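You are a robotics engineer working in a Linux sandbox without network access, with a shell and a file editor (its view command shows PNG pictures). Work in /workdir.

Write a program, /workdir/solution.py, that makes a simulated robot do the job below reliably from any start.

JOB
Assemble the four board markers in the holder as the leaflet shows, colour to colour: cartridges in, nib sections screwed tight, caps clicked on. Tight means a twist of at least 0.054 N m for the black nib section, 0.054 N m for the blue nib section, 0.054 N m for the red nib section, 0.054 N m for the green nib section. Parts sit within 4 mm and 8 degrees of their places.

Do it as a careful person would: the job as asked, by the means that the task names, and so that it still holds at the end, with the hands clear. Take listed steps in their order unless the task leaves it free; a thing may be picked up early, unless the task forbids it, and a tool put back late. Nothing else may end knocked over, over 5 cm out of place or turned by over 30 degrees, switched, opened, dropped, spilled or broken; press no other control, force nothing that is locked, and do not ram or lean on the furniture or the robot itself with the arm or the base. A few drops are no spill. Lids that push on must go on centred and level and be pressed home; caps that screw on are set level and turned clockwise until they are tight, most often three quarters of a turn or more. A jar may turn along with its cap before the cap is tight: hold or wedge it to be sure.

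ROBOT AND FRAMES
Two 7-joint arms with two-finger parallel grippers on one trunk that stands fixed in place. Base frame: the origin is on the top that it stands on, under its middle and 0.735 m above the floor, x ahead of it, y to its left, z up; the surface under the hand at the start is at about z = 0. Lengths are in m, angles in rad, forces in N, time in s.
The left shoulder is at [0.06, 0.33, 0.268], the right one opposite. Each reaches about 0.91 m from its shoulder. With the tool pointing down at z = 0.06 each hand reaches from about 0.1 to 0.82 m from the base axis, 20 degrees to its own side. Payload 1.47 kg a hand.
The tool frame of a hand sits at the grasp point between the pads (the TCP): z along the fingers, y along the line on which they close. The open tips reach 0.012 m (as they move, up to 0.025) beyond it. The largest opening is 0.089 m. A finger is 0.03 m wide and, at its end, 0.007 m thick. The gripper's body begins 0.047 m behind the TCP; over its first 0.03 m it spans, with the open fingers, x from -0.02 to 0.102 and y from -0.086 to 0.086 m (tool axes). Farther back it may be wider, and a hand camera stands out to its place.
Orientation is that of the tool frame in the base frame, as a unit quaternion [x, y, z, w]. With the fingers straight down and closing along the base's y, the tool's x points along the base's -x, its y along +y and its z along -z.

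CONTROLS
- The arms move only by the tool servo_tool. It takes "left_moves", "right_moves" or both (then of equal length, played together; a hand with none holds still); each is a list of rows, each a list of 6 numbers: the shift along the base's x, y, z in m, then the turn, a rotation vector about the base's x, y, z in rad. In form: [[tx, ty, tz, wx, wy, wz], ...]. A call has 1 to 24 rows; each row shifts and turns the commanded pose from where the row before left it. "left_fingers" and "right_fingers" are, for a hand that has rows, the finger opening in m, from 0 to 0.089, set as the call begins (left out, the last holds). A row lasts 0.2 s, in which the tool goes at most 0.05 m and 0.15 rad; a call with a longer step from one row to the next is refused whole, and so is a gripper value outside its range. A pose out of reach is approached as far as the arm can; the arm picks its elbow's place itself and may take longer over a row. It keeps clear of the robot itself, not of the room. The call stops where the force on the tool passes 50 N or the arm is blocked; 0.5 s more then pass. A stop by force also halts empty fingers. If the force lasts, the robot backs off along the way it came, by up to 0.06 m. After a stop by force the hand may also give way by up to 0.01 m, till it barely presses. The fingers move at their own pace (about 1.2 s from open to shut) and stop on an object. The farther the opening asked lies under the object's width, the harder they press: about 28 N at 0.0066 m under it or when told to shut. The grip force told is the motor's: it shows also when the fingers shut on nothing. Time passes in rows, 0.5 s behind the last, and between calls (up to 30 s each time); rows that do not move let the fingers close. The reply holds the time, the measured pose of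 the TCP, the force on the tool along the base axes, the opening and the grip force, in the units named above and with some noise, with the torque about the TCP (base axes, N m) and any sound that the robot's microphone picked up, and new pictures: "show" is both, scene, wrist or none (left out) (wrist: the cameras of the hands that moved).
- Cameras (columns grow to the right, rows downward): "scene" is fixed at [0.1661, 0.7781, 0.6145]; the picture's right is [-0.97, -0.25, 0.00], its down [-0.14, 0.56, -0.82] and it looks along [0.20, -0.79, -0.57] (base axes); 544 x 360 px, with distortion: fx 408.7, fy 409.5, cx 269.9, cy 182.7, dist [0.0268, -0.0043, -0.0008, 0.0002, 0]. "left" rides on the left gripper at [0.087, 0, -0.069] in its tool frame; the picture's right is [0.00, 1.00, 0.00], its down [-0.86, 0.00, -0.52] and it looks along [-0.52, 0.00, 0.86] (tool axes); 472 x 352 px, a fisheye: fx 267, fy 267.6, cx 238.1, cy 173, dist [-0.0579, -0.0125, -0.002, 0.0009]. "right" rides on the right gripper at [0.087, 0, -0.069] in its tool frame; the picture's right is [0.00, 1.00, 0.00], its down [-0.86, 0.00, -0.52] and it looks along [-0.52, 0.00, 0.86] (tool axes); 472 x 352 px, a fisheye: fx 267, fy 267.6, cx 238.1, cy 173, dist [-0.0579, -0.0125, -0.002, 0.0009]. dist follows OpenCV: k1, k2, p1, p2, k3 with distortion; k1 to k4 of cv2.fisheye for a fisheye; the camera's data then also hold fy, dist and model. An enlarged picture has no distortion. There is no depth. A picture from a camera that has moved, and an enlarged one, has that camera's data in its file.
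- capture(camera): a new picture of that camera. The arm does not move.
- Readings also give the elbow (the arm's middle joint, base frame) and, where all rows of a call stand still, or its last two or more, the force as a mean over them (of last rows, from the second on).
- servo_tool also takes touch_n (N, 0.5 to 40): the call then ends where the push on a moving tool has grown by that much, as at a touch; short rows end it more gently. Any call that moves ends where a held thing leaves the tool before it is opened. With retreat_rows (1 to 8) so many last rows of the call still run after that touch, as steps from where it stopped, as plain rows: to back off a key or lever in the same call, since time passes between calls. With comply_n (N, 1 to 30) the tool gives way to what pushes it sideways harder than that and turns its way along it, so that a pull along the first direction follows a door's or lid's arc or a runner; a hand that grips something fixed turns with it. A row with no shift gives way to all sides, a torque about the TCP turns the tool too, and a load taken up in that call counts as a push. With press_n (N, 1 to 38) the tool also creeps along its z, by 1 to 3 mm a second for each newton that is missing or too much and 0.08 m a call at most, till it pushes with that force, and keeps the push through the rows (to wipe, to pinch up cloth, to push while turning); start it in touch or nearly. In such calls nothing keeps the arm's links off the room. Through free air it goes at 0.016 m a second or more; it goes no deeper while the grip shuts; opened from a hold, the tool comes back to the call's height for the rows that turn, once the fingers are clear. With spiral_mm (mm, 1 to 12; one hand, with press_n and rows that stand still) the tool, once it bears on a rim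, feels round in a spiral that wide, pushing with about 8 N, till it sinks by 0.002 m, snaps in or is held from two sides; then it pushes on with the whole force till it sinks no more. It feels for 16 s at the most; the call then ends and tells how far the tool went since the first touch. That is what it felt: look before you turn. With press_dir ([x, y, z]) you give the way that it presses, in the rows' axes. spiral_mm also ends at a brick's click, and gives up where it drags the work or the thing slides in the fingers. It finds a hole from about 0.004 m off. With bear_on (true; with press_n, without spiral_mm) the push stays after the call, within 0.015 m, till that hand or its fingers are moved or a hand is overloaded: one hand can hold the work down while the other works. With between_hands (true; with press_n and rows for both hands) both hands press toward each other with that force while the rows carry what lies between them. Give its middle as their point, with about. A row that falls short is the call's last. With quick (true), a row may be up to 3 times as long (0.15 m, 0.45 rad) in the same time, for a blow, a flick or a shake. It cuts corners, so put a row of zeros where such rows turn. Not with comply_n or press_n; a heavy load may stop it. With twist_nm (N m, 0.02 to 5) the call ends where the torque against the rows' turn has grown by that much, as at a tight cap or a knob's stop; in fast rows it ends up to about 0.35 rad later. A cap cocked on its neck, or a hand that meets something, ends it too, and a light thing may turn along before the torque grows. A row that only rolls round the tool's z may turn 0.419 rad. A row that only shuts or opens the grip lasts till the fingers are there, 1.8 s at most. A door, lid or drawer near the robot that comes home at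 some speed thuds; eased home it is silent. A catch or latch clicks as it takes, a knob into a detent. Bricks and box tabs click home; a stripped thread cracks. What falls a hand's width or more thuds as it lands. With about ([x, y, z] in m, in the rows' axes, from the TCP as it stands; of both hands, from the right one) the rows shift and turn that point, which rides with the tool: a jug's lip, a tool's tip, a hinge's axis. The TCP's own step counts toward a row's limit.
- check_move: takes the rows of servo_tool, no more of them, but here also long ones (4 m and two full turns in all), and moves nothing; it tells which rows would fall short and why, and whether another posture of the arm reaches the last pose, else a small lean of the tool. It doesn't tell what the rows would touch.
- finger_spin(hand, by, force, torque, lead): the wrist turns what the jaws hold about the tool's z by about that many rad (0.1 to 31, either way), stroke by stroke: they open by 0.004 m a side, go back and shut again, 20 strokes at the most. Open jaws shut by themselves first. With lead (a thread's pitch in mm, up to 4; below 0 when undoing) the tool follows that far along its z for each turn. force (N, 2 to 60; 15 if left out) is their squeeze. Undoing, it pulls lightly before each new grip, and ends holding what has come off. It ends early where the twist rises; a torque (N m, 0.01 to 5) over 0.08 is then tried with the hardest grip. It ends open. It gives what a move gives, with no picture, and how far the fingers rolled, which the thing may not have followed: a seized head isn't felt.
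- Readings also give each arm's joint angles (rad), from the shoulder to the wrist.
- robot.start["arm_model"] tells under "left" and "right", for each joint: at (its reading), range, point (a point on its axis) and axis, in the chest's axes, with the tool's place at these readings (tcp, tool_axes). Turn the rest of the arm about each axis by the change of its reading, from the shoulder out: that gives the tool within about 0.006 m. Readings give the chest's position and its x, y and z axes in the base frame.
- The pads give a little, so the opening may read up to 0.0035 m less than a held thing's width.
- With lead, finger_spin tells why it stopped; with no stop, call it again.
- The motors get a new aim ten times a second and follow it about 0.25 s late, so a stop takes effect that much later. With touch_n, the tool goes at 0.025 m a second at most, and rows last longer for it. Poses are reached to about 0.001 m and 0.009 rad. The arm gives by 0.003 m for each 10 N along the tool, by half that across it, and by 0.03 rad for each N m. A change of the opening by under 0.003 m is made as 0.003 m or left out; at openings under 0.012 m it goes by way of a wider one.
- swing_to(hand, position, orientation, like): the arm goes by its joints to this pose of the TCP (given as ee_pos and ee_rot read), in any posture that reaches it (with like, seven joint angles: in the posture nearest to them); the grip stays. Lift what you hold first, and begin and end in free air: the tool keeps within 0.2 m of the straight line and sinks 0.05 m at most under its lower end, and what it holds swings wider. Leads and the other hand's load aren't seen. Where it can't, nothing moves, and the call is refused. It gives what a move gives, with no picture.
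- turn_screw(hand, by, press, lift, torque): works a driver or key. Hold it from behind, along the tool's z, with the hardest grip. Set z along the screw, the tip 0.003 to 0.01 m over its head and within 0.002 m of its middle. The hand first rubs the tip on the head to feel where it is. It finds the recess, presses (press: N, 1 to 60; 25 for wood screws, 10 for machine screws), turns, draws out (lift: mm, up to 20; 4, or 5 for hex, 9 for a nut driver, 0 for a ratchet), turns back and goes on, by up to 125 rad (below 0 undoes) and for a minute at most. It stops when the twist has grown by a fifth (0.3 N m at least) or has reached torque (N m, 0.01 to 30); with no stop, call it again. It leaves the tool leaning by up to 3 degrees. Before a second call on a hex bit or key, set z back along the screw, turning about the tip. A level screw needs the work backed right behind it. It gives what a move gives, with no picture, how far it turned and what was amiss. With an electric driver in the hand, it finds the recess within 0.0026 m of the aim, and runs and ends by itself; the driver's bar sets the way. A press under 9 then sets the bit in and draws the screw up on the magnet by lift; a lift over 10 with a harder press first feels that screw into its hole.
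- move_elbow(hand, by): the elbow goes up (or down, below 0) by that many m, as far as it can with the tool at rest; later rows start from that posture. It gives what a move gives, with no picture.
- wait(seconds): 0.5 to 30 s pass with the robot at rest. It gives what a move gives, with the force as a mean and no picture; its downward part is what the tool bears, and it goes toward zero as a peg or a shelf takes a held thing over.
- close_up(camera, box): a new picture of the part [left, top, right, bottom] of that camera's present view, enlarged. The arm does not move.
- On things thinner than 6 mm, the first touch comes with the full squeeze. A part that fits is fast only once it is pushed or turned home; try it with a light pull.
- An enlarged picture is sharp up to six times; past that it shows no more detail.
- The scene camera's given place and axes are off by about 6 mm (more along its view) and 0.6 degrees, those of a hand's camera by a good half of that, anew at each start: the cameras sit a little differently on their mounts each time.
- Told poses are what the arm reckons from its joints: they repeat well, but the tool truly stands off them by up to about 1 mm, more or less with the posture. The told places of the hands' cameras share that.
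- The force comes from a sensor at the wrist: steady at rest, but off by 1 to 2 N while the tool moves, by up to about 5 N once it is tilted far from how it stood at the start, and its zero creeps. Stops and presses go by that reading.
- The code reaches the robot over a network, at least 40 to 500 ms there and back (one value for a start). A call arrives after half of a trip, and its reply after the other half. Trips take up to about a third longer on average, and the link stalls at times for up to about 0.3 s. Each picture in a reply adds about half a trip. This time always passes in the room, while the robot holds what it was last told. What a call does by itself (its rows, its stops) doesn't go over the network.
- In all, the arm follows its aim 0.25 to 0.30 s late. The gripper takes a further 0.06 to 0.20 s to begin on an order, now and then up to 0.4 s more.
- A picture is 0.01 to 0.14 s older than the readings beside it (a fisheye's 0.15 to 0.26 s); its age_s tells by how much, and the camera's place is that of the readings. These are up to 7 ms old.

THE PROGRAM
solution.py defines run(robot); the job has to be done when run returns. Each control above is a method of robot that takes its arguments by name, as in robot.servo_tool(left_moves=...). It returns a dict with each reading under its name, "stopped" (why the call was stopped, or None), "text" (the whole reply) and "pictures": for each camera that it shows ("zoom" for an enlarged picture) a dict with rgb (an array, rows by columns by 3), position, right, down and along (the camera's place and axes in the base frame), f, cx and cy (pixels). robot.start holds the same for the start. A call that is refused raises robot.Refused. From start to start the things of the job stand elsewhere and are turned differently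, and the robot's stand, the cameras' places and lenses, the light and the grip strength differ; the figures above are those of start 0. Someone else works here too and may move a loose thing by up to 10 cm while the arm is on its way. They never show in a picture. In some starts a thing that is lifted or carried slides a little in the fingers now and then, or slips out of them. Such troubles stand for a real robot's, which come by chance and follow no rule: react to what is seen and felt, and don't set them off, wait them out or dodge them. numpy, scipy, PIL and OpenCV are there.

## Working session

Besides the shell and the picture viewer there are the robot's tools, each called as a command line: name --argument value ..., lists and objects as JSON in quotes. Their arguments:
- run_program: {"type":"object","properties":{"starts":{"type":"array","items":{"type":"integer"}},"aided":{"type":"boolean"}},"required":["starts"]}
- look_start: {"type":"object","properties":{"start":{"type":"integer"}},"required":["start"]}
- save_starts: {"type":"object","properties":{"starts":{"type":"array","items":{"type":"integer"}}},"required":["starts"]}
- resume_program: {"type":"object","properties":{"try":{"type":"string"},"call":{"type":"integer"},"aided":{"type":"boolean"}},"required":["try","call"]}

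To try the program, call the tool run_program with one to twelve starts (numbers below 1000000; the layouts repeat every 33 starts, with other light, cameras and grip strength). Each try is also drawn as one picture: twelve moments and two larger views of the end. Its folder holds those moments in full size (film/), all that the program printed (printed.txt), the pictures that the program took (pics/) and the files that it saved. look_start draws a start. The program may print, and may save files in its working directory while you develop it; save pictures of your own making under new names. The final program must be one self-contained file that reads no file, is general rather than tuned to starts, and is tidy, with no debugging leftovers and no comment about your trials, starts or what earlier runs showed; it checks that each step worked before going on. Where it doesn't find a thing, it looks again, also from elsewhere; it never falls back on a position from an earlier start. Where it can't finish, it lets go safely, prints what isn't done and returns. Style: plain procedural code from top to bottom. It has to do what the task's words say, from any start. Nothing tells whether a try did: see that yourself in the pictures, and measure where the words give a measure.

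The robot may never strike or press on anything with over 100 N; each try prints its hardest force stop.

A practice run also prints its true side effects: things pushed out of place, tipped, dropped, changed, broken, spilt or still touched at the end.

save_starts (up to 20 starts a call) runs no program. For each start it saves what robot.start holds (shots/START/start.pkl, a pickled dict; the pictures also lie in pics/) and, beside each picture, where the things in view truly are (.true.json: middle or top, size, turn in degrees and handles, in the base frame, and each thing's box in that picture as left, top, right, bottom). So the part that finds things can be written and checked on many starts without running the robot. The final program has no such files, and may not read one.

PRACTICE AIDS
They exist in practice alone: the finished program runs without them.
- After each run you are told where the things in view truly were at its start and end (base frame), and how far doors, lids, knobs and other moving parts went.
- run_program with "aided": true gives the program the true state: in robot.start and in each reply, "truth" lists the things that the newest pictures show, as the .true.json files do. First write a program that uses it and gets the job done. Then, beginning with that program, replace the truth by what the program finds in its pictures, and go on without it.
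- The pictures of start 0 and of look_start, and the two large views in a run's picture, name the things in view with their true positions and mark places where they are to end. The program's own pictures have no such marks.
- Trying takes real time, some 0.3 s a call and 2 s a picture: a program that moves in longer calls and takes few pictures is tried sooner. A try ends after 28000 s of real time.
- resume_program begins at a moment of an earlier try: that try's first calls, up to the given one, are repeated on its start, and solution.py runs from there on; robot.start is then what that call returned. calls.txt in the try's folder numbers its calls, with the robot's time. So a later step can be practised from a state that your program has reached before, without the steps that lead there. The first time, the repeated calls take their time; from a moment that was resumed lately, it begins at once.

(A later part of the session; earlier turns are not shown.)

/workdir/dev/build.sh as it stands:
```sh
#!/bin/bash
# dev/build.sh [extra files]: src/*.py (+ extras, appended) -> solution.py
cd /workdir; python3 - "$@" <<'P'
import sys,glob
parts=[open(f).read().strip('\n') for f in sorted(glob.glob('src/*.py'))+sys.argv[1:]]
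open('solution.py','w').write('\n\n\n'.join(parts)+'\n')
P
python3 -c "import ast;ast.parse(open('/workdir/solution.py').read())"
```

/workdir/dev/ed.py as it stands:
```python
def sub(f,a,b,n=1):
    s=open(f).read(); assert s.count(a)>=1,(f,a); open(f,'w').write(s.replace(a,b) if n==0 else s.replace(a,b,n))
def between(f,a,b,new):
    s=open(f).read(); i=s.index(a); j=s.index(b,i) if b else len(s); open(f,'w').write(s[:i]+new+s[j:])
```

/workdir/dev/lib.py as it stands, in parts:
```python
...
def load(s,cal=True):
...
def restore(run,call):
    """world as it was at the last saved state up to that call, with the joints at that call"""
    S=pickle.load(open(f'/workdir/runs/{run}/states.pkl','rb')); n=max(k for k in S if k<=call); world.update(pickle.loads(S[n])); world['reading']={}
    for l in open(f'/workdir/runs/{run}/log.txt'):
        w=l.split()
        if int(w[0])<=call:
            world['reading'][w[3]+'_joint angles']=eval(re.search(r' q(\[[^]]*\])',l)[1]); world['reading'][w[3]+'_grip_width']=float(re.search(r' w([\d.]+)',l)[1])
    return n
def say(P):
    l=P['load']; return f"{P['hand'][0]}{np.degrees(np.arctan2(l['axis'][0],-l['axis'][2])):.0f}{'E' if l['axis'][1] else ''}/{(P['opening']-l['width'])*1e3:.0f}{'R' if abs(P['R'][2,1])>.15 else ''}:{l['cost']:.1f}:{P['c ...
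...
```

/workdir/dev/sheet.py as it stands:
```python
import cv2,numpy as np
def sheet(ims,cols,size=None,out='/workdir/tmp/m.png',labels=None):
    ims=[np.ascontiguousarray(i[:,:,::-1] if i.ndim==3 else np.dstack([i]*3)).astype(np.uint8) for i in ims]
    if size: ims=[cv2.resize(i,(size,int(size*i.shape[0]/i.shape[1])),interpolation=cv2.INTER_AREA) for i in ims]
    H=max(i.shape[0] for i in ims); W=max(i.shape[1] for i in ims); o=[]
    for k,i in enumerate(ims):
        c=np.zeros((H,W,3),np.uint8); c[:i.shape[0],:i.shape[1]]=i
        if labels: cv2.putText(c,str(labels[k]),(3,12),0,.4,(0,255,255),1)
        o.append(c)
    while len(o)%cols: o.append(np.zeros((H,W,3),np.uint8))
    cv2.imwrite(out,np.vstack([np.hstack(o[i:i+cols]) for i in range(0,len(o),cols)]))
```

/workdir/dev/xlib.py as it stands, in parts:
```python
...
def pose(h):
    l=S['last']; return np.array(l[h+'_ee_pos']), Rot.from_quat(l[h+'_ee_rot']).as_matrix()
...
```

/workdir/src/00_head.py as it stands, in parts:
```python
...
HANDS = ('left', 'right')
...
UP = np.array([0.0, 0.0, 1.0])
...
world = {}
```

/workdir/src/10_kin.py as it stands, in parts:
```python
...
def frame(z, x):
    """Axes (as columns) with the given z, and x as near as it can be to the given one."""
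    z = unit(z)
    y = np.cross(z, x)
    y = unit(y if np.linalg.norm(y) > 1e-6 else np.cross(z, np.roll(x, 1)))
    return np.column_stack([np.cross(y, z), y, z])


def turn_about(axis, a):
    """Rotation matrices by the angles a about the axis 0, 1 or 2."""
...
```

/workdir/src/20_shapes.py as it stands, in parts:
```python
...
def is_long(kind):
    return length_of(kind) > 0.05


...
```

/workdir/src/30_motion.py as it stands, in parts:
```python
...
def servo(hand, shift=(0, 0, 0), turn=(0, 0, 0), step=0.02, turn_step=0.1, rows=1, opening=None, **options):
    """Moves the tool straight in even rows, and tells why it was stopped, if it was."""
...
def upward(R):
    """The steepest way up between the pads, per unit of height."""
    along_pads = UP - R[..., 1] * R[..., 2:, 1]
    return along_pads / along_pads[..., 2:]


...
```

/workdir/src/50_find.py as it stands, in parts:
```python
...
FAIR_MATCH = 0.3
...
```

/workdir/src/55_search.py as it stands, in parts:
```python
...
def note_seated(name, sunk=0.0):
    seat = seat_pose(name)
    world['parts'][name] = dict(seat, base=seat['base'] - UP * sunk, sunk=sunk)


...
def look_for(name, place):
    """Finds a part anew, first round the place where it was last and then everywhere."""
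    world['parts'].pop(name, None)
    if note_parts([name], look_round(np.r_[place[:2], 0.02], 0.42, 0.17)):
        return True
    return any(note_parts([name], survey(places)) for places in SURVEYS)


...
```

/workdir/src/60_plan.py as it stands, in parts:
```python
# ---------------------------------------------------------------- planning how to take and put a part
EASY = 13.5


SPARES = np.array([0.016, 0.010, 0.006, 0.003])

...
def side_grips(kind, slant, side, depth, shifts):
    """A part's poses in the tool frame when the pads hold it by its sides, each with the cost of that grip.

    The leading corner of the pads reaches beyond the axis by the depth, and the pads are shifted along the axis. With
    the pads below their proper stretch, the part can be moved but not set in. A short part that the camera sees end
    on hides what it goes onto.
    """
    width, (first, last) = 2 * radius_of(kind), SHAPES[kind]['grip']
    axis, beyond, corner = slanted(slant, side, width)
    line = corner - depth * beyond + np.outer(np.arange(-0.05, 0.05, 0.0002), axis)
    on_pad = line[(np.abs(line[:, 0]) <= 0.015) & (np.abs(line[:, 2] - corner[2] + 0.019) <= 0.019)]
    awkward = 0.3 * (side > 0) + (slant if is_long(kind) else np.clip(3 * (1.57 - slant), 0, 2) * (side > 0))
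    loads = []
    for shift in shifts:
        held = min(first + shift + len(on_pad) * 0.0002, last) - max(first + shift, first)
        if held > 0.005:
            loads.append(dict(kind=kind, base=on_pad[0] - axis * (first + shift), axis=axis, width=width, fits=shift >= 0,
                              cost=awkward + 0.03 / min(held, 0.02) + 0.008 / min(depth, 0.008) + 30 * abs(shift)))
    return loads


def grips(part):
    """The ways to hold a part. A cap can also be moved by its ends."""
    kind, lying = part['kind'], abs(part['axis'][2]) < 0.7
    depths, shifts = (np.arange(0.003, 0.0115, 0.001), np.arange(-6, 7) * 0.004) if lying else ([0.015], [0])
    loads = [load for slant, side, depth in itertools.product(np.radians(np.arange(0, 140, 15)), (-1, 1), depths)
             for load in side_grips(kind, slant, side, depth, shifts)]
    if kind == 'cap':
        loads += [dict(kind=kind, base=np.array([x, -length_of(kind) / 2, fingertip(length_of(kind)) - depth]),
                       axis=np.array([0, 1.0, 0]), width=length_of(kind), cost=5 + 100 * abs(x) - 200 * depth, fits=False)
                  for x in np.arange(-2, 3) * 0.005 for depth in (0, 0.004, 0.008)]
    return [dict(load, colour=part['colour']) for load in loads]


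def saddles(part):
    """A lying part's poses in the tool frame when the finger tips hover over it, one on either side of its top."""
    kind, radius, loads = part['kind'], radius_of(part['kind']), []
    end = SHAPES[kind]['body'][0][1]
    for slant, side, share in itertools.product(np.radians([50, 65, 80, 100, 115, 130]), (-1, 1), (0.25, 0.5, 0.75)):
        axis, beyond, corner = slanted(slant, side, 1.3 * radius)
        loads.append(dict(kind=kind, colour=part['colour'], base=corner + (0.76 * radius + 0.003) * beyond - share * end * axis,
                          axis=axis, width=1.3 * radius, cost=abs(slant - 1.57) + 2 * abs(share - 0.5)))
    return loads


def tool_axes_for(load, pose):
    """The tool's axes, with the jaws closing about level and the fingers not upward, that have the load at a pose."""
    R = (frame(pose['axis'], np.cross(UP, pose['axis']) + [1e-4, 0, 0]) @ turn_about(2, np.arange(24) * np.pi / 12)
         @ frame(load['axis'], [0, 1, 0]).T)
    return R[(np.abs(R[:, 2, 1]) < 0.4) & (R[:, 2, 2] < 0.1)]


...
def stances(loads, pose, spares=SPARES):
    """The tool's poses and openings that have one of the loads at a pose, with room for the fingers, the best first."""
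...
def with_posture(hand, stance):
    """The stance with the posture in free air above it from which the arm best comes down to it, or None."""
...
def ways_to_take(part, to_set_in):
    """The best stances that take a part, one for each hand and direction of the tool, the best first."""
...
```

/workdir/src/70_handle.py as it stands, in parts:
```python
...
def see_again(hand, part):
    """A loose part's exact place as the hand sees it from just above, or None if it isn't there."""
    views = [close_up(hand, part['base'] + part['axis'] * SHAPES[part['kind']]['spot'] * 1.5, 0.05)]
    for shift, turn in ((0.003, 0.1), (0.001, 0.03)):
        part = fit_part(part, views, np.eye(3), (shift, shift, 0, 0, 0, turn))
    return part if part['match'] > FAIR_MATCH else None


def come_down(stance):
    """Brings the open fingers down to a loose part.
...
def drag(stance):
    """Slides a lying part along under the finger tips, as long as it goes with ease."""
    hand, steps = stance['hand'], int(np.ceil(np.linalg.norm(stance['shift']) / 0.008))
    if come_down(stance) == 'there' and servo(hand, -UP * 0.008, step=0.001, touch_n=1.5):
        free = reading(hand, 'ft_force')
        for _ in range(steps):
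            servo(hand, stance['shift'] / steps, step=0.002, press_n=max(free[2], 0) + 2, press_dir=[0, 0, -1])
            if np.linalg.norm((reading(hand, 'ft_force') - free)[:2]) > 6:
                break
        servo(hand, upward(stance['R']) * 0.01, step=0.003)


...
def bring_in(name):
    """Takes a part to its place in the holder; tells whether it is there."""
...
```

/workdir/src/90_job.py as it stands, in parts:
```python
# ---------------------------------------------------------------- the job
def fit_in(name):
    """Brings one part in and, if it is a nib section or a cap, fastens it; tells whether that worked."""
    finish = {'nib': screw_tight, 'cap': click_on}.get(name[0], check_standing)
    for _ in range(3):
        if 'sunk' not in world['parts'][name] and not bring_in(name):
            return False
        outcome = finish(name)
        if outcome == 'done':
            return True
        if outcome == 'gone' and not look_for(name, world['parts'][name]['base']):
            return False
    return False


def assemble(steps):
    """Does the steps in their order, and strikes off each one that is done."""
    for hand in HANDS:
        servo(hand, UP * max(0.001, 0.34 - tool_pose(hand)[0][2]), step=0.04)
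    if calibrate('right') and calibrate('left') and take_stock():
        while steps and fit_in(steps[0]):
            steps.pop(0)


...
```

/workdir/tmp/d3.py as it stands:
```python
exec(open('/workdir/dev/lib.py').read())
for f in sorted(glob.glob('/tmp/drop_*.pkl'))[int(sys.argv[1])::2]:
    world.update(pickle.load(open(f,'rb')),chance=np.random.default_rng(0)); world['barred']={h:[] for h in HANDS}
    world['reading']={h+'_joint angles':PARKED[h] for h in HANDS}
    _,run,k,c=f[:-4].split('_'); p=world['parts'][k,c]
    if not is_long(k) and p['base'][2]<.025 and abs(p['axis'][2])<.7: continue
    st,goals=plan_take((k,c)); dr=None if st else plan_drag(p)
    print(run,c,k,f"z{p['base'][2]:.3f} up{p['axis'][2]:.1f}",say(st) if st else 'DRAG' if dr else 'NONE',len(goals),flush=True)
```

View /workdir/tmp/m.png

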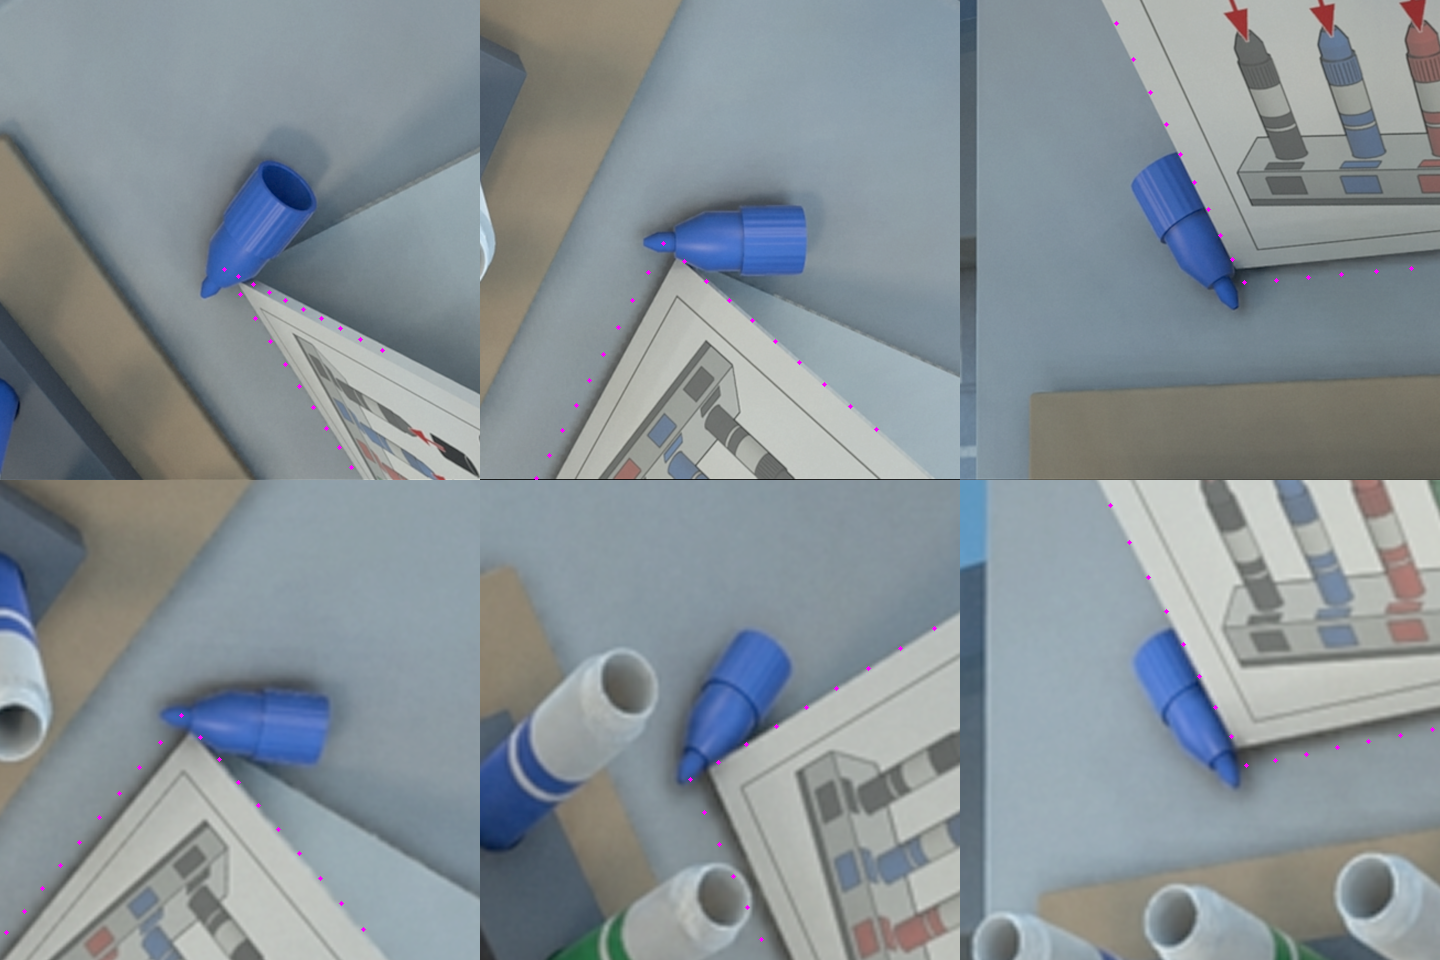

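```bash
cd /workdir; export OMP_NUM_THREADS=1 OPENBLAS_NUM_THREADS=1; cat > tmp/p6.py <<'E'
exec(open('/workdir/dev/lib.py').read())
run,call,k,c=sys.argv[1],int(sys.argv[2]),sys.argv[3],sys.argv[4]
restore(run,call); part=world['parts'][k,c]
for lim in (.4,.55,.75):
    def tool_axes_for(load, pose):
        R = (frame(pose['axis'], np.cross(UP, pose['axis']) + [1e-4, 0, 0]) @ turn_about(2, np.arange(24) * np.pi / 12)
             @ frame(load['axis'], [0, 1, 0]).T)
        return R[(np.abs(R[:, 2, 1]) < lim) & (R[:, 2, 2] < 0.1)]
    t0=time.time(); S=stances(grips(part),part); T=ways_to_take(part,False); sd=stances(saddles(part),part,[0])
    print(lim,'stances',len(S),'take',[(say(t),t['load']['fits'],round(t['R'][2,1],2)) for t in T[:4]],'saddles',len(sd),[(round(s['R'][2,1],2),round(s['cost'],1),[bool(with_posture(h,s)) for h in HANDS]) for s in sd[:5]],round(time.time()-t0))
E
python3 tmp/p6.py 038_start23 567 nib blue; grep -n "DRAG\|== cap red\|== cap black\|== nib black" runs/038_start{2,10,13}/trace.txt
```

```text
0.4 stances 0 take [] saddles 0 [] 2
0.55 stances 0 take [] saddles 26 [(np.float64(-0.5), np.float64(3.0), [True, False]), (np.float64(0.5), np.float64(3.0), [True, False]), (np.float64(-0.5), np.float64(3.0), [True, False]), (np.float64(0.5), np.float64(3.0), [True, False]), (np.float64(-0.5), np.float64(3.3), [True, False])] 4
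0.75 stances 0 take [] saddles 51 [(np.float64(-0.5), np.float64(3.0), [True, False]), (np.float64(0.5), np.float64(3.0), [True, False]), (np.float64(-0.5), np.float64(3.0), [True, False]), (np.float64(0.5), np.float64(3.0), [True, False]), (np.float64(-0.5), np.float64(3.3), [True, False])] 5
runs/038_start2/trace.txt:71:431  DRAG left b-100 open+0 roll0.0 grip0.2 cost1.9 (41.1 18.2 0.0)
runs/038_start2/trace.txt:98:601 == nib black
runs/038_start2/trace.txt:171:1320 == cap black
runs/038_start2/trace.txt:203:1516 == cap red
runs/038_start2/trace.txt:204:1516  DRAG left b130 open+0 roll-0.3 grip0.7 cost4.0 (10.6 -22.6 0.0)
runs/038_start10/trace.txt:72:502 == nib black
runs/038_start10/trace.txt:73:502  DRAG left b-80 open+0 roll-0.0 grip0.2 cost2.1 (-23.1 -9.6 0.0)
runs/038_start10/trace.txt:121:1064  DRAG left b-100 open+0 roll-0.0 grip0.2 cost1.9 (25.0 1.0 0.0)
runs/038_start10/trace.txt:164:1463  DRAG left b130 open+0 roll0.3 grip0.7 cost3.7 (39.6 -21.3 0.0)
runs/038_start10/trace.txt:183:1711 == cap black
runs/038_start10/trace.txt:223:1982 == cap red
```

```bash
cd /workdir; for s in 2 10; do grep -A6 "DRAG" runs/038_start$s/trace.txt | cut -c1-170; echo; done; grep -n "confirm" runs/038_start2/trace.txt | head -12 | cut -c1-150;  grep -n "confirm" runs/038_start10/trace.txt | head -12| cut -c1-150
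```

```text
431  DRAG left b-100 open+0 roll0.0 grip0.2 cost1.9 (41.1 18.2 0.0)
436   see 0.55 moved (-0.1 -0.7 -0.0) err(-1.6 -0.4 -0.2) tilt90
453  LOOK_FOR cartridge red
472   confirm red cartridge True 0.61->0.64 (433.8 97.2 16.0) err(-1.2 0.2 2.0) tilt90
472  take left b-90 open+10 roll0.0 grip6.8 cost8.9
477   see 0.49 moved (0.6 -0.2 0.0) err(-0.6 -0.0 -0.2) tilt90
485  LAY_DOWN
--
1516  DRAG left b130 open+0 roll-0.3 grip0.7 cost4.0 (10.6 -22.6 0.0)
1522   see 0.68 moved (2.3 -0.3 0.0) err(2.0 0.8 0.4) tilt106
1535  LOOK_FOR cap red
1555   confirm red cap True 0.90->0.89 (547.2 -121.7 16.9) err(0.2 1.3 0.9) tilt111
1555  take right b120 open+6 roll-0.2 grip2.9 cost6.8
1563   see 0.89 moved (0.9 -1.3 -0.0) err(1.1 0.1 0.9) tilt111
1573  LAY_DOWN

502  DRAG left b-80 open+0 roll-0.0 grip0.2 cost2.1 (-23.1 -9.6 0.0)
507   see 0.76 moved (0.2 -0.3 0.0) err(0.1 -0.5 -0.0) tilt98
518  LOOK_FOR nib black
540   confirm black nib True 0.74->0.77 (388.3 176.2 18.0) err(0.3 0.2 1.0) tilt98
540  take left b-75 open+6 roll-0.0 grip2.9 cost10.9
545   see 0.84 moved (0.5 -0.7 -0.0) err(0.8 -0.6 -0.0) tilt98
562  in hand 0.77/0.73 nom (-0.3 0.0 -0.8) turn 0.041 true-nom(tool)(-0.3 0.5 -0.4) tilt1
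--
1064  DRAG left b-100 open+0 roll-0.0 grip0.2 cost1.9 (25.0 1.0 0.0)
1070   see 0.83 moved (-0.5 -0.3 0.0) err(-0.3 -0.1 -0.0) tilt99
1082  LOOK_FOR nib red
1101   confirm red nib True 0.92->0.93 (238.1 20.0 17.9) err(0.1 1.0 0.9) tilt98
1101  take left b-105 open+6 roll-0.0 grip3.5 cost5.7
1108   see 0.91 moved (-0.3 -0.8 -0.0) err(-0.1 0.2 -0.0) tilt98
1117  LAY_DOWN
--
1463  DRAG left b130 open+0 roll0.3 grip0.7 cost3.7 (39.6 -21.3 0.0)
1469   see 0.80 moved (-1.3 -0.8 0.0) err(0.1 0.0 -0.0) tilt99
1482  LOOK_FOR nib green
1501   confirm green nib True 0.83->0.82 (359.1 134.5 16.8) err(0.1 -0.5 -0.2) tilt98
1501  take left b-105 open+3 roll-0.3 grip6.0 cost10.2
1508   see 0.80 moved (0.5 0.2 -0.0) err(0.6 -0.3 -0.0) tilt98
1517  LAY_DOWN

3:121  confirm red nib True 0.92->0.96 (352.9 250.0 17.2) err(-1.1 -0.0 0.2) tilt98
4:131  confirm blue cap True 0.91->0.91 (449.0 51.6 20.4) err(0.0 0.6 1.4) tilt90
5:143  confirm green cap True 0.90->0.94 (408.6 188.0 19.5) 
6:153  confirm blue nib True 0.89->0.95 (387.4 91.9 18.6) err(-0.6 0.9 1.6) tilt98
7:168  confirm black nib True 0.85->0.87 (147.8 -111.3 10.6) err(-0.2 0.7 1.6) tilt98
8:179  confirm green nib True 0.82->0.89 (390.3 308.6 18.5) err(-0.7 0.6 1.5) tilt98
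9:190  confirm red cap True 0.76->0.88 (551.7 -109.9 14.4) err(-0.3 1.1 -0.6) tilt106
10:200  confirm black cap True 0.59->0.62 (452.1 -82.5 20.8) err(0.1 -0.5 1.8) tilt90
26:260   confirm blue barrel True 0.55->0.63 (486.6 315.0 55.3) err(-0.4 0.0 0.3) tilt0
70:431   confirm red cartridge True 0.64->0.63 (422.5 91.3 15.3) err(-1.5 0.3 1.3) tilt90
74:472   confirm red cartridge True 0.61->0.64 (433.8 97.2 16.0) err(-1.2 0.2 2.0) tilt90
79:513   confirm red cartridge True 0.65->0.62 (284.3 94.2 14.3) err(-0.7 0.2 0.3) tilt90
3:110  confirm red cap True 0.92->0.87 (153.8 209.5 18.1) err(-0.2 1.5 -0.9) tilt90
4:120  confirm blue cap True 0.91->0.86 (191.3 259.7 16.8) err(-0.7 0.7 -2.2) tilt90
5:130  confirm red nib True 0.90->0.90 (384.2 279.0 17.8) err(0.2 1.0 0.8) tilt98
10:147  confirm green cap True 0.83->0.87 (126.8 -99.5 11.9) 
11:160  confirm black cap True 0.80->0.81 (206.0 -2.0 19.5) err(0.0 0.0 0.5) tilt90
12:170  confirm blue nib True 0.78->0.93 (359.7 365.7 16.7) err(-0.3 -0.3 -0.3) tilt98
13:183  confirm green nib True 0.69->0.68 (63.5 218.6 10.1) err(0.5 0.6 1.1) tilt98
14:287  confirm black nib True 0.50->0.67 (397.9 170.8 17.0) err(-0.1 -0.2 0.0) tilt98
76:540   confirm black nib True 0.74->0.77 (388.3 176.2 18.0) err(0.3 0.2 1.0) tilt98
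120:1064   confirm red nib True 0.88->0.90 (227.2 17.2 18.3) err(0.2 0.2 1.3) tilt99
124:1101   confirm red nib True 0.92->0.93 (238.1 20.0 17.9) err(0.1 1.0 0.9) tilt98
129:1156   confirm red nib True 0.91->0.90 (356.4 316.8 17.1) err(-0.6 0.8 0.1) tilt98
```

```bash
cd /workdir; awk '$1>=1071 && $1<=1082' runs/038_start10/log.txt | sed 's/ q\[[^]]*\]//' | cut -c1-230; echo; awk '$1>=437 && $1<=453' runs/038_start2/log.txt | sed 's/ q\[[^]]*\]//' | cut -c1-230;  echo; awk '$1>=1523 && $1<=1535' runs/038_start2/log.txt | sed 's/ q\[[^]]*\]//' | cut -c1-230; awk '$1>=1470 && $1<=1482' runs/038_start10/log.txt | sed 's/ q\[[^]]*\]//' | cut -c1-230; sed -n '150,166p' runs/038_start10/trace.txt | cut -c1-140
```

```text
1071 1678.1 servo_tool left 1x(-0.2 -0.5 -2.0)[ 0.   -0.   -0.01] {} -> (226.8 18.3 104.9) F[-0.6, 0.2, 0.0] T0.01 w0.0124  
1072 1679.7 servo_tool left 5x(-0.2 0.4 -24.6)[ 0. -0. -0.] {'touch_n': 3} -> (226.8 19.1 80.3) F[-0.6, 0.3, 0.0] T0.01 w0.0124  
1073 1680.6 servo_tool left 1x(-0.2 -0.4 -0.0)[ 0. -0. -0.] {} -> (226.1 19.3 80.4) F[-0.6, 0.5, -0.3] T0.01 w0.0124  
1074 1681.4 servo_tool left 1x(0.5 -0.6 -0.1)[-0.  0.  0.] {} -> (227.1 18.3 80.2) F[-0.6, 0.2, -0.1] T0.01 w0.0124  
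1075 1683.9 servo_tool left 9x(-0.5 0.4 -24.9)[-0.  0.  0.] {'touch_n': 3} -> (226.3 17.8 54.9) F[-0.4, 0.1, -0.1] T0.01 w0.0124  
1076 1686.0 servo_tool left 8x(0.0 0.0 -8.0)[0. 0. 0.] {'touch_n': 1.5} -> (226.7 17.8 50.4) F[-0.6, -0.4, 0.9] T0.01 w0.0124 stopped in row 7 (left hand): the force on the tool changed by as much as was asked; the commanded pose 
1077 1687.4 servo_tool left 4x(6.2 0.2 0.0)[0. 0. 0.] {'press_n': np.float64(2.9), 'press_dir': [0, 0, -1]} -> (232.6 17.1 51.6) F[-1.4, -1.3, 3.5] T0.0 w0.0124  
1078 1688.8 servo_tool left 4x(6.2 0.2 0.0)[0. 0. 0.] {'press_n': np.float64(2.9), 'press_dir': [0, 0, -1]} -> (238.8 17.4 52.3) F[-1.3, -0.9, 4.3] T0.01 w0.0124  
1079 1690.3 servo_tool left 4x(6.2 0.2 0.0)[0. 0. 0.] {'press_n': np.float64(2.9), 'press_dir': [0, 0, -1]} -> (245.1 18.4 52.6) F[-0.5, -1.0, 2.1] T0.03 w0.012  
1080 1691.7 servo_tool left 4x(6.2 0.2 0.0)[0. 0. 0.] {'press_n': np.float64(2.9), 'press_dir': [0, 0, -1]} -> (251.7 19.5 53.0) F[-0.7, -1.1, 3.2] T0.03 w0.012  
1081 1693.2 servo_tool left 4x(-0.0 -0.0 10.0)[0. 0. 0.] {} -> (251.7 19.8 61.6) F[-0.6, 0.1, -0.2] T0.01 w0.012  
1082 1695.2 servo_tool left 7x(-0.3 -0.0 139.4)[0. 0. 0.] {} -> (250.9 20.5 200.9) F[-0.3, 0.0, 0.0] T0.01 w0.0124  

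437 735.7 servo_tool left 1x(-0.4 -0.9 0.1)[-0.  0.  0.] {} -> (412.4 86.8 98.8) F[0.6, -0.6, -0.1] T-0.03 w0.008  
438 736.5 servo_tool left 1x(0.6 -0.4 0.1)[-0.   -0.01  0.  ] {} -> (413.1 85.7 98.6) F[0.9, -0.6, 0.0] T-0.04 w0.008  
439 737.4 servo_tool left 1x(-0.1 0.7 0.3)[ 0.    0.   -0.01] {} -> (413.1 85.7 98.6) F[0.6, -0.4, 0.0] T-0.04 w0.008  
440 739.0 servo_tool left 5x(-0.1 0.7 -24.7)[-0.  0.  0.] {'touch_n': 3} -> (413.3 87.0 74.4) F[1.0, -0.8, -0.1] T-0.05 w0.008  
441 739.9 servo_tool left 1x(-0.3 -0.6 -0.5)[ 0.01 -0.    0.  ] {} -> (412.5 86.3 74.6) F[0.9, -0.7, 0.4] T-0.04 w0.008  
442 740.7 servo_tool left 1x(0.5 0.1 -0.7)[0. 0. 0.] {} -> (413.3 87.2 73.2) F[0.5, -0.7, 0.2] T-0.02 w0.008  
443 741.5 servo_tool left 1x(-0.3 -0.8 0.7)[-0.    0.   -0.01] {} -> (412.7 85.6 73.6) F[0.1, -0.7, -0.6] T-0.03 w0.008  
444 744.0 servo_tool left 9x(0.3 0.8 -24.7)[-0.  0.  0.] {'touch_n': 3} -> (412.5 86.6 49.7) F[0.9, -0.7, 0.1] T-0.04 w0.008  
445 746.0 servo_tool left 8x(0.0 0.0 -8.0)[0. 0. 0.] {'touch_n': 1.5} -> (413.0 86.3 44.3) F[0.9, -1.0, 1.6] T-0.03 w0.008 stopped in row 7 (left hand): the force on the tool changed by as much as was asked; the commanded pose now
446 747.5 servo_tool left 4x(6.9 3.0 0.0)[0. 0. 0.] {'press_n': np.float64(3.6), 'press_dir': [0, 0, -1]} -> (419.1 89.7 43.4) F[-1.1, -1.7, 3.0] T-0.03 w0.0084  
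447 749.5 servo_tool left 4x(6.9 3.0 0.0)[0. 0. 0.] {'press_n': np.float64(3.6), 'press_dir': [0, 0, -1]} -> (427.7 92.0 45.0) F[0.0, -3.4, 5.4] T-0.09 w0.0067  
448 751.0 servo_tool left 4x(6.9 3.0 0.0)[0. 0. 0.] {'press_n': np.float64(3.6), 'press_dir': [0, 0, -1]} -> (433.4 96.5 45.7) F[-0.6, -2.2, 4.0] T-0.06 w0.0067  
449 752.4 servo_tool left 4x(6.9 3.0 0.0)[0. 0. 0.] {'press_n': np.float64(3.6), 'press_dir': [0, 0, -1]} -> (440.9 99.6 44.6) F[-0.2, -1.6, 1.9] T-0.04 w0.0067  
450 753.9 servo_tool left 4x(6.9 3.0 0.0)[0. 0. 0.] {'press_n': np.float64(3.6), 'press_dir': [0, 0, -1]} -> (445.8 102.0 44.3) F[-1.5, -2.2, 3.6] T-0.04 w0.0071  
451 755.3 servo_tool left 4x(6.9 3.0 0.0)[0. 0. 0.] {'press_n': np.float64(3.6), 'press_dir': [0, 0, -1]} -> (453.2 105.2 44.2) F[-1.3, -1.9, 3.6] T-0.04 w0.0076  
452 756.8 servo_tool left 4x(0.0 0.0 10.0)[0. 0. 0.] {} -> (454.3 105.8 54.0) F[0.7, -0.8, 0.0] T-0.05 w0.0063  
453 759.0 servo_tool left 8x(-0.1 0.2 148.7)[0. 0. 0.] {} -> (453.3 106.1 202.2) F[0.7, -0.4, 0.0] T-0.03 w0.0063  

1523 2461.1 servo_tool left 1x(1.3 -0.5 0.7)[ 0.    0.   -0.02] {} -> (541.1 -130.2 103.9) F[0.5, 0.2, 0.1] T-0.04 w0.0141  
1524 2462.9 servo_tool left 6x(4.0 5.4 -25.3)[ 0.  0. -0.] {'touch_n': 3} -> (544.6 -125.0 77.7) F[-0.1, 0.0, -0.2] T-0.01 w0.0141  
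1525 2463.8 servo_tool left 1x(0.5 0.2 0.9)[-0.  0.  0.] {} -> (545.9 -124.2 79.2) F[0.5, 0.1, -0.2] T-0.02 w0.0141  
1526 2464.6 servo_tool left 1x(-0.8 -0.6 -0.6)[-0.  0.  0.] {} -> (545.4 -125.9 78.9) F[0.6, 0.2, -0.1] T-0.04 w0.0141  
1527 2465.5 servo_tool left 1x(-0.3 1.1 -0.3)[-0.  0.  0.] {} -> (544.5 -124.6 78.6) F[0.7, 0.1, 0.0] T-0.03 w0.0141  
1528 2467.9 servo_tool left 9x(4.7 5.0 -25.0)[-0.  0.  0.] {'touch_n': 3} -> (549.2 -118.8 52.8) F[0.4, 0.6, 0.2] T-0.06 w0.0141  
1529 2470.0 servo_tool left 8x(0.0 0.0 -8.0)[0. 0. 0.] {'touch_n': 1.5} -> (549.6 -119.4 49.3) F[1.0, -0.1, 0.8] T-0.02 w0.0141 stopped in row 7 (left hand): the force on the tool changed by as much as was asked; the commanded pos
1530 2471.4 servo_tool left 4x(2.7 -5.7 0.0)[0. 0. 0.] {'press_n': np.float64(2.8), 'press_dir': [0, 0, -1]} -> (552.5 -124.4 48.1) F[0.7, 1.1, 2.5] T-0.04 w0.0141  
1531 2472.8 servo_tool left 4x(2.7 -5.7 0.0)[0. 0. 0.] {'press_n': np.float64(2.8), 'press_dir': [0, 0, -1]} -> (555.0 -130.3 48.8) F[0.6, 0.1, 2.2] T-0.01 w0.0141  
1532 2474.3 servo_tool left 4x(2.7 -5.7 0.0)[0. 0. 0.] {'press_n': np.float64(2.8), 'press_dir': [0, 0, -1]} -> (558.2 -135.6 47.9) F[0.7, 0.4, 2.0] T-0.04 w0.0141  
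1533 2475.7 servo_tool left 4x(2.7 -5.7 0.0)[0. 0. 0.] {'press_n': np.float64(2.8), 'press_dir': [0, 0, -1]} -> (560.1 -141.2 46.3) F[0.3, 0.0, 0.0] T-0.02 w0.0141  
1534 2477.2 servo_tool left 4x(-1.6 -2.1 10.0)[0. 0. 0.] {} -> (559.0 -144.0 56.6) F[0.6, -0.1, 0.3] T-0.01 w0.0141  
1535 2479.6 servo_tool left 8x(-24.6 -31.3 150.5)[0. 0. 0.] {} -> (534.1 -175.1 206.9) F[0.5, 0.6, 0.2] T-0.06 w0.0141  
1470 2309.3 servo_tool left 1x(-2.7 -0.1 -2.2)[-0.    0.01  0.03] {} -> (373.2 149.5 107.4) F[-1.3, -0.5, 0.6] T0.12 w0.0132  
1471 2311.2 servo_tool left 6x(-6.0 -0.2 -24.9)[ 0. -0.  0.] {'touch_n': 3} -> (367.7 149.5 82.6) F[-1.7, -0.5, 0.7] T0.14 w0.0132  
1472 2312.0 servo_tool left 1x(-0.5 -0.2 -0.1)[ 0. -0.  0.] {} -> (367.5 149.4 82.8) F[-1.3, -0.7, 0.5] T0.11 w0.0132  
1473 2314.4 servo_tool left 9x(-6.9 -0.5 -25.3)[-0.    0.01  0.  ] {'touch_n': 3} -> (359.7 148.9 57.4) F[-0.9, -0.5, 1.0] T0.13 w0.0128  
1474 2316.4 servo_tool left 8x(0.0 0.0 -8.0)[0. 0. 0.] {'touch_n': 1.5} -> (360.0 148.7 53.1) F[-1.5, -0.2, 1.7] T0.11 w0.0132 stopped in row 7 (left hand): the force on the tool changed by as much as was asked; the commanded pose
1475 2317.9 servo_tool left 4x(6.6 -3.6 0.0)[0. 0. 0.] {'press_n': np.float64(3.7), 'press_dir': [0, 0, -1]} -> (367.5 145.6 53.5) F[-1.6, 1.0, 3.2] T0.12 w0.0132  
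1476 2319.3 servo_tool left 4x(6.6 -3.6 0.0)[0. 0. 0.] {'press_n': np.float64(3.7), 'press_dir': [0, 0, -1]} -> (374.1 141.4 52.8) F[-1.6, 0.7, 3.0] T0.14 w0.0132  
1477 2320.8 servo_tool left 4x(6.6 -3.6 0.0)[0. 0. 0.] {'press_n': np.float64(3.7), 'press_dir': [0, 0, -1]} -> (380.0 137.7 51.7) F[-1.7, -0.4, 0.3] T0.15 w0.0132  
1478 2322.2 servo_tool left 4x(6.6 -3.6 0.0)[0. 0. 0.] {'press_n': np.float64(3.7), 'press_dir': [0, 0, -1]} -> (387.1 134.5 46.4) F[-1.3, -0.6, 0.9] T0.11 w0.0132  
1479 2323.6 servo_tool left 4x(6.6 -3.6 0.0)[0. 0. 0.] {'press_n': np.float64(3.7), 'press_dir': [0, 0, -1]} -> (394.1 130.9 42.7) F[-1.4, -0.4, 0.4] T0.12 w0.0132  
1480 2325.1 servo_tool left 4x(6.6 -3.6 0.0)[0. 0. 0.] {'press_n': np.float64(3.7), 'press_dir': [0, 0, -1]} -> (400.9 128.0 38.0) F[-2.3, 1.6, 3.3] T0.16 w0.0128  
1481 2326.5 servo_tool left 4x(2.6 0.2 10.0)[0. 0. 0.] {} -> (403.7 127.1 47.3) F[-1.6, -0.3, 0.4] T0.14 w0.0132  
1482 2328.9 servo_tool left 9x(42.7 4.4 159.7)[0. 0. 0.] {} -> (445.9 131.9 207.0) F[-1.5, -0.5, 0.4] T0.13 w0.0132  
1364  take left b-60 open+6 roll0.3 grip4.2 cost16.6
1372   see 0.75 moved (0.3 0.4 -0.0) err(1.0 0.5 -0.0) tilt98
1393  in hand 0.47/0.30 nom (-1.1 -0.8 -0.5) turn 0.071 true-nom(tool)(-0.7 0.6 0.7) tilt1
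1393  target 0.47 err(1.2 -1.2 0.7) tilt0 (1.2 -1.6 0.0)
1398     ! servo  went [-0.0007, 0.0004, -0.0003]
1398  lower_in (-0.5 0.8 5.9)
1416   top 0.07 (-1.7 3.2 0.7) [ 0.004 -0.01 ] err(-27.4 -90.9 112.2) tilt99 rolls [-2.1  2. ] left rel 0
1417   LOOK_FOR_HOLDER (312.5 115.1 40.6)
1426   find_holder 0.62
1426   holder True (312.9 115.1 40.6)
1439   top 0.07 (-1.6 2.9 0.7) [-0.002 -0.008] err(-27.1 -91.0 112.2) tilt99 rolls [-2.1  2. ] left rel 0
1440  screw gone
1440  LOOK_FOR nib green
1463   confirm green nib True 0.59->0.61 (352.4 135.8 17.8) err(1.4 0.8 0.8) tilt99
1463  DRAG left b130 open+0 roll0.3 grip0.7 cost3.7 (39.6 -21.3 0.0)
1469   see 0.80 moved (-1.3 -0.8 0.0) err(0.1 0.0 -0.0) tilt99
1482  LOOK_FOR nib green
```

```bash
cd /workdir; export OMP_NUM_THREADS=1 OPENBLAS_NUM_THREADS=1; python3 - <<'E'
exec(open('dev/ed.py').read())
f='src/60_plan.py'
sub(f,"""EASY = 13.5


SPARES""","""EASY = 13.5
SPARES""")
sub(f,"""        held = min(first + shift + len(on_pad) * 0.0002, last) - max(first + shift, first)
""","""        held = min(first + shift + len(on_pad) * 0.0002, last) - max(first + shift, 0)
""")
sub(f,"""    depths, shifts = (np.arange(0.003, 0.0115, 0.001), np.arange(-6, 7) * 0.004) if lying else ([0.015], [0])
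""","""    shifts = np.arange(-8, 4) * 0.008 if is_long(kind) else np.arange(-6, 7) * 0.004
    depths, shifts = (np.arange(0.003, 0.0115, 0.001), shifts) if lying else ([0.015], [0])
""")
sub(f,"""axis=axis, width=1.3 * radius, cost=abs(slant - 1.57) + 2 * abs(share - 0.5)))""","""axis=axis, width=1.3 * radius, lean=0.55, cost=abs(slant - 1.57) + 2 * abs(share - 0.5)))""")
sub(f,"""    return R[(np.abs(R[:, 2, 1]) < 0.4) & (R[:, 2, 2] < 0.1)]""","""    return R[(np.abs(R[:, 2, 1]) < load.get('lean', 0.4)) & (R[:, 2, 2] < 0.1)]""")
f='src/70_handle.py'
sub(f,"servo(hand, -UP * 0.008, step=0.001, touch_n=1.5)","servo(hand, -upward(stance['R']) * 0.008, step=0.001, touch_n=1.5)")
f='src/80_top.py'
sub(f,"""    return part if part['match'] > FAIR_MATCH else None


def come_over""","""    return part if part['match'] > (0.55 if part['kind'] == 'cap' else FAIR_MATCH) else None


def come_over""")
f='src/90_job.py'
between(f,'def fit_in(name):','def assemble','''def fit_in(name):
    """Brings one part in and, if it is a nib section or a cap, fastens it; tells whether that worked.

    A part that has slipped away and is nowhere to be seen may have dropped into its place, so that is checked as well.
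    """
    finish = {'nib': screw_tight, 'cap': click_on}.get(name[0], check_standing)
    for _ in range(4):
        if 'sunk' not in world['parts'][name] and not bring_in(name):
            if name in world['parts'] or any(world['held'].values()):
                return False
            note_seated(name)
        outcome = finish(name)
        if outcome == 'done':
            return True
        if outcome == 'gone' and not look_for(name, world['parts'][name]['base']):
            return False
    return False


''')
E
(python3 tmp/d3.py 0 > tmp/o0.txt 2>&1 & python3 tmp/d3.py 1 > tmp/o1.txt 2>&1; wait); cat tmp/o0.txt tmp/o1.txt | sort | awk '{printf "%s | ", $0} NR%2==0 {print ""}'; python3 tmp/p5.py 038_start23 567 nib blue
```

```text
11 black barrel z0.040 up1.0 l-0/16:2.5:8.5 0 | 11 black cartridge z0.040 up1.0 l-0/16:2.5:8.5 0 | 
11 blue barrel z0.018 up-0.0 l-105/16:4.3:6.0 2 | 11 blue cartridge z0.040 up1.0 l-0/16:2.5:8.3 0 | 
11 green cartridge z0.014 up-0.0 l-90/10:6.1:7.9 2 | 11 red cap z0.051 up0.0 DRAG 0 | 
11 red cartridge z0.028 up0.2 l-90/16:4.9:6.6 2 | 27 black cartridge z0.040 up1.0 l-15/16:2.8:8.7 0 | 
27 blue barrel z0.008 up1.0 l-15/16:2.8:8.7 0 | 27 blue cartridge z0.040 up1.0 l-0/16:2.5:8.9 0 | 
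27 green cartridge z0.031 up-0.0 l-75/16:4.0:12.6 0 | 27 red barrel z0.030 up1.0 l-15/16:2.8:9.1 0 | 
27 red cartridge z0.040 up1.0 l-0/16:2.5:8.7 0 | 28 black barrel z0.018 up-0.0 l-60/3R:10.5:15.6 2 | 
28 black cartridge z0.032 up0.1 l-75/16R:4.2:12.8 0 | 28 black nib z0.043 up0.1 l-120/16:5.3:10.2 2 | 
28 blue cap z0.040 up1.0 NONE 0 | 28 blue cartridge z0.016 up-0.0 r-75/6:5.6:8.6 2 | 
28 green barrel z0.017 up0.3 l-45/16:3.3:11.7 0 | 28 green cartridge z0.033 up-0.2 l-45/16:3.7:11.9 0 | 
28 green nib z0.039 up1.0 NONE 0 | 28 red cartridge z0.008 up1.0 l-0/16:2.5:8.7 0 | 
29 blue barrel z0.040 up1.0 l-0/16:2.5:8.4 0 | 29 blue cap z0.051 up-0.0 l-105/6R:3.2:6.2 2 | 
29 blue cartridge z0.041 up1.0 l-0/16:2.5:8.4 0 | 29 green nib z0.008 up1.0 l-0/16:2.8:11.6 0 | 
29 red barrel z0.018 up-0.0 l-105/16:5.1:6.9 2 | 29 red cartridge z0.008 up1.0 l-45/16:3.3:10.6 0 | 
31 black barrel z0.018 up-0.0 l-30/16:3.0:11.2 0 | 31 black cartridge z0.014 up1.0 l-0/16:2.5:8.5 0 | 
31 blue barrel z0.008 up1.0 l-0/16:2.5:8.5 0 | 31 blue cartridge z0.056 up-0.4 DRAG 0 | 
31 green cartridge z0.040 up1.0 l-0/16:2.5:8.4 0 | 31 red cartridge z0.014 up-0.0 l-75/16:5.6:7.4 2 | 
32 black cartridge z0.024 up1.0 l-0/16:2.5:8.3 0 | 32 blue barrel z0.008 up1.0 l-0/16:2.5:8.4 0 | 
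32 blue cartridge z0.014 up-0.0 l-75/16:4.4:13.6 0 | 32 green cartridge z0.014 up-0.0 DRAG 0 | 
32 red barrel z0.043 up-0.3 l-120/10:4.8:6.6 2 | 32 red cartridge z0.008 up1.0 l-0/16:2.5:8.4 0 | 
{'kind': 'nib', 'colour': 'blue', 'base': array([0.5684, 0.3287, 0.0122]), 'axis': array([-0.8719, -0.4694, -0.1395]), 'match': np.float64(0.8686446134375517)}
in leaflet frame [0.0315 0.2311 0.0122] [-0.8688 -0.475  -0.1395] board [0.2323 0.2112 0.0122]
take [] saddles 26 places [([-0.012, 0.022], np.float64(9.0)), ([0.002, 0.07], np.float64(9.0)), ([0.001, 0.045], np.float64(9.8)), ([-0.021, 0.04], np.float64(10.6)), ([0.001, 0.025], np.float64(10.7)), ([-0.033, 0.062], np.float64(10.8))]
    ('l-100/0R:0.2:3.6', array([-0.0118,  0.022 ,  0.    ])) 32
```

```bash
cd /workdir
dev/build.sh dev/trace.py
```

```text
(no output)
```

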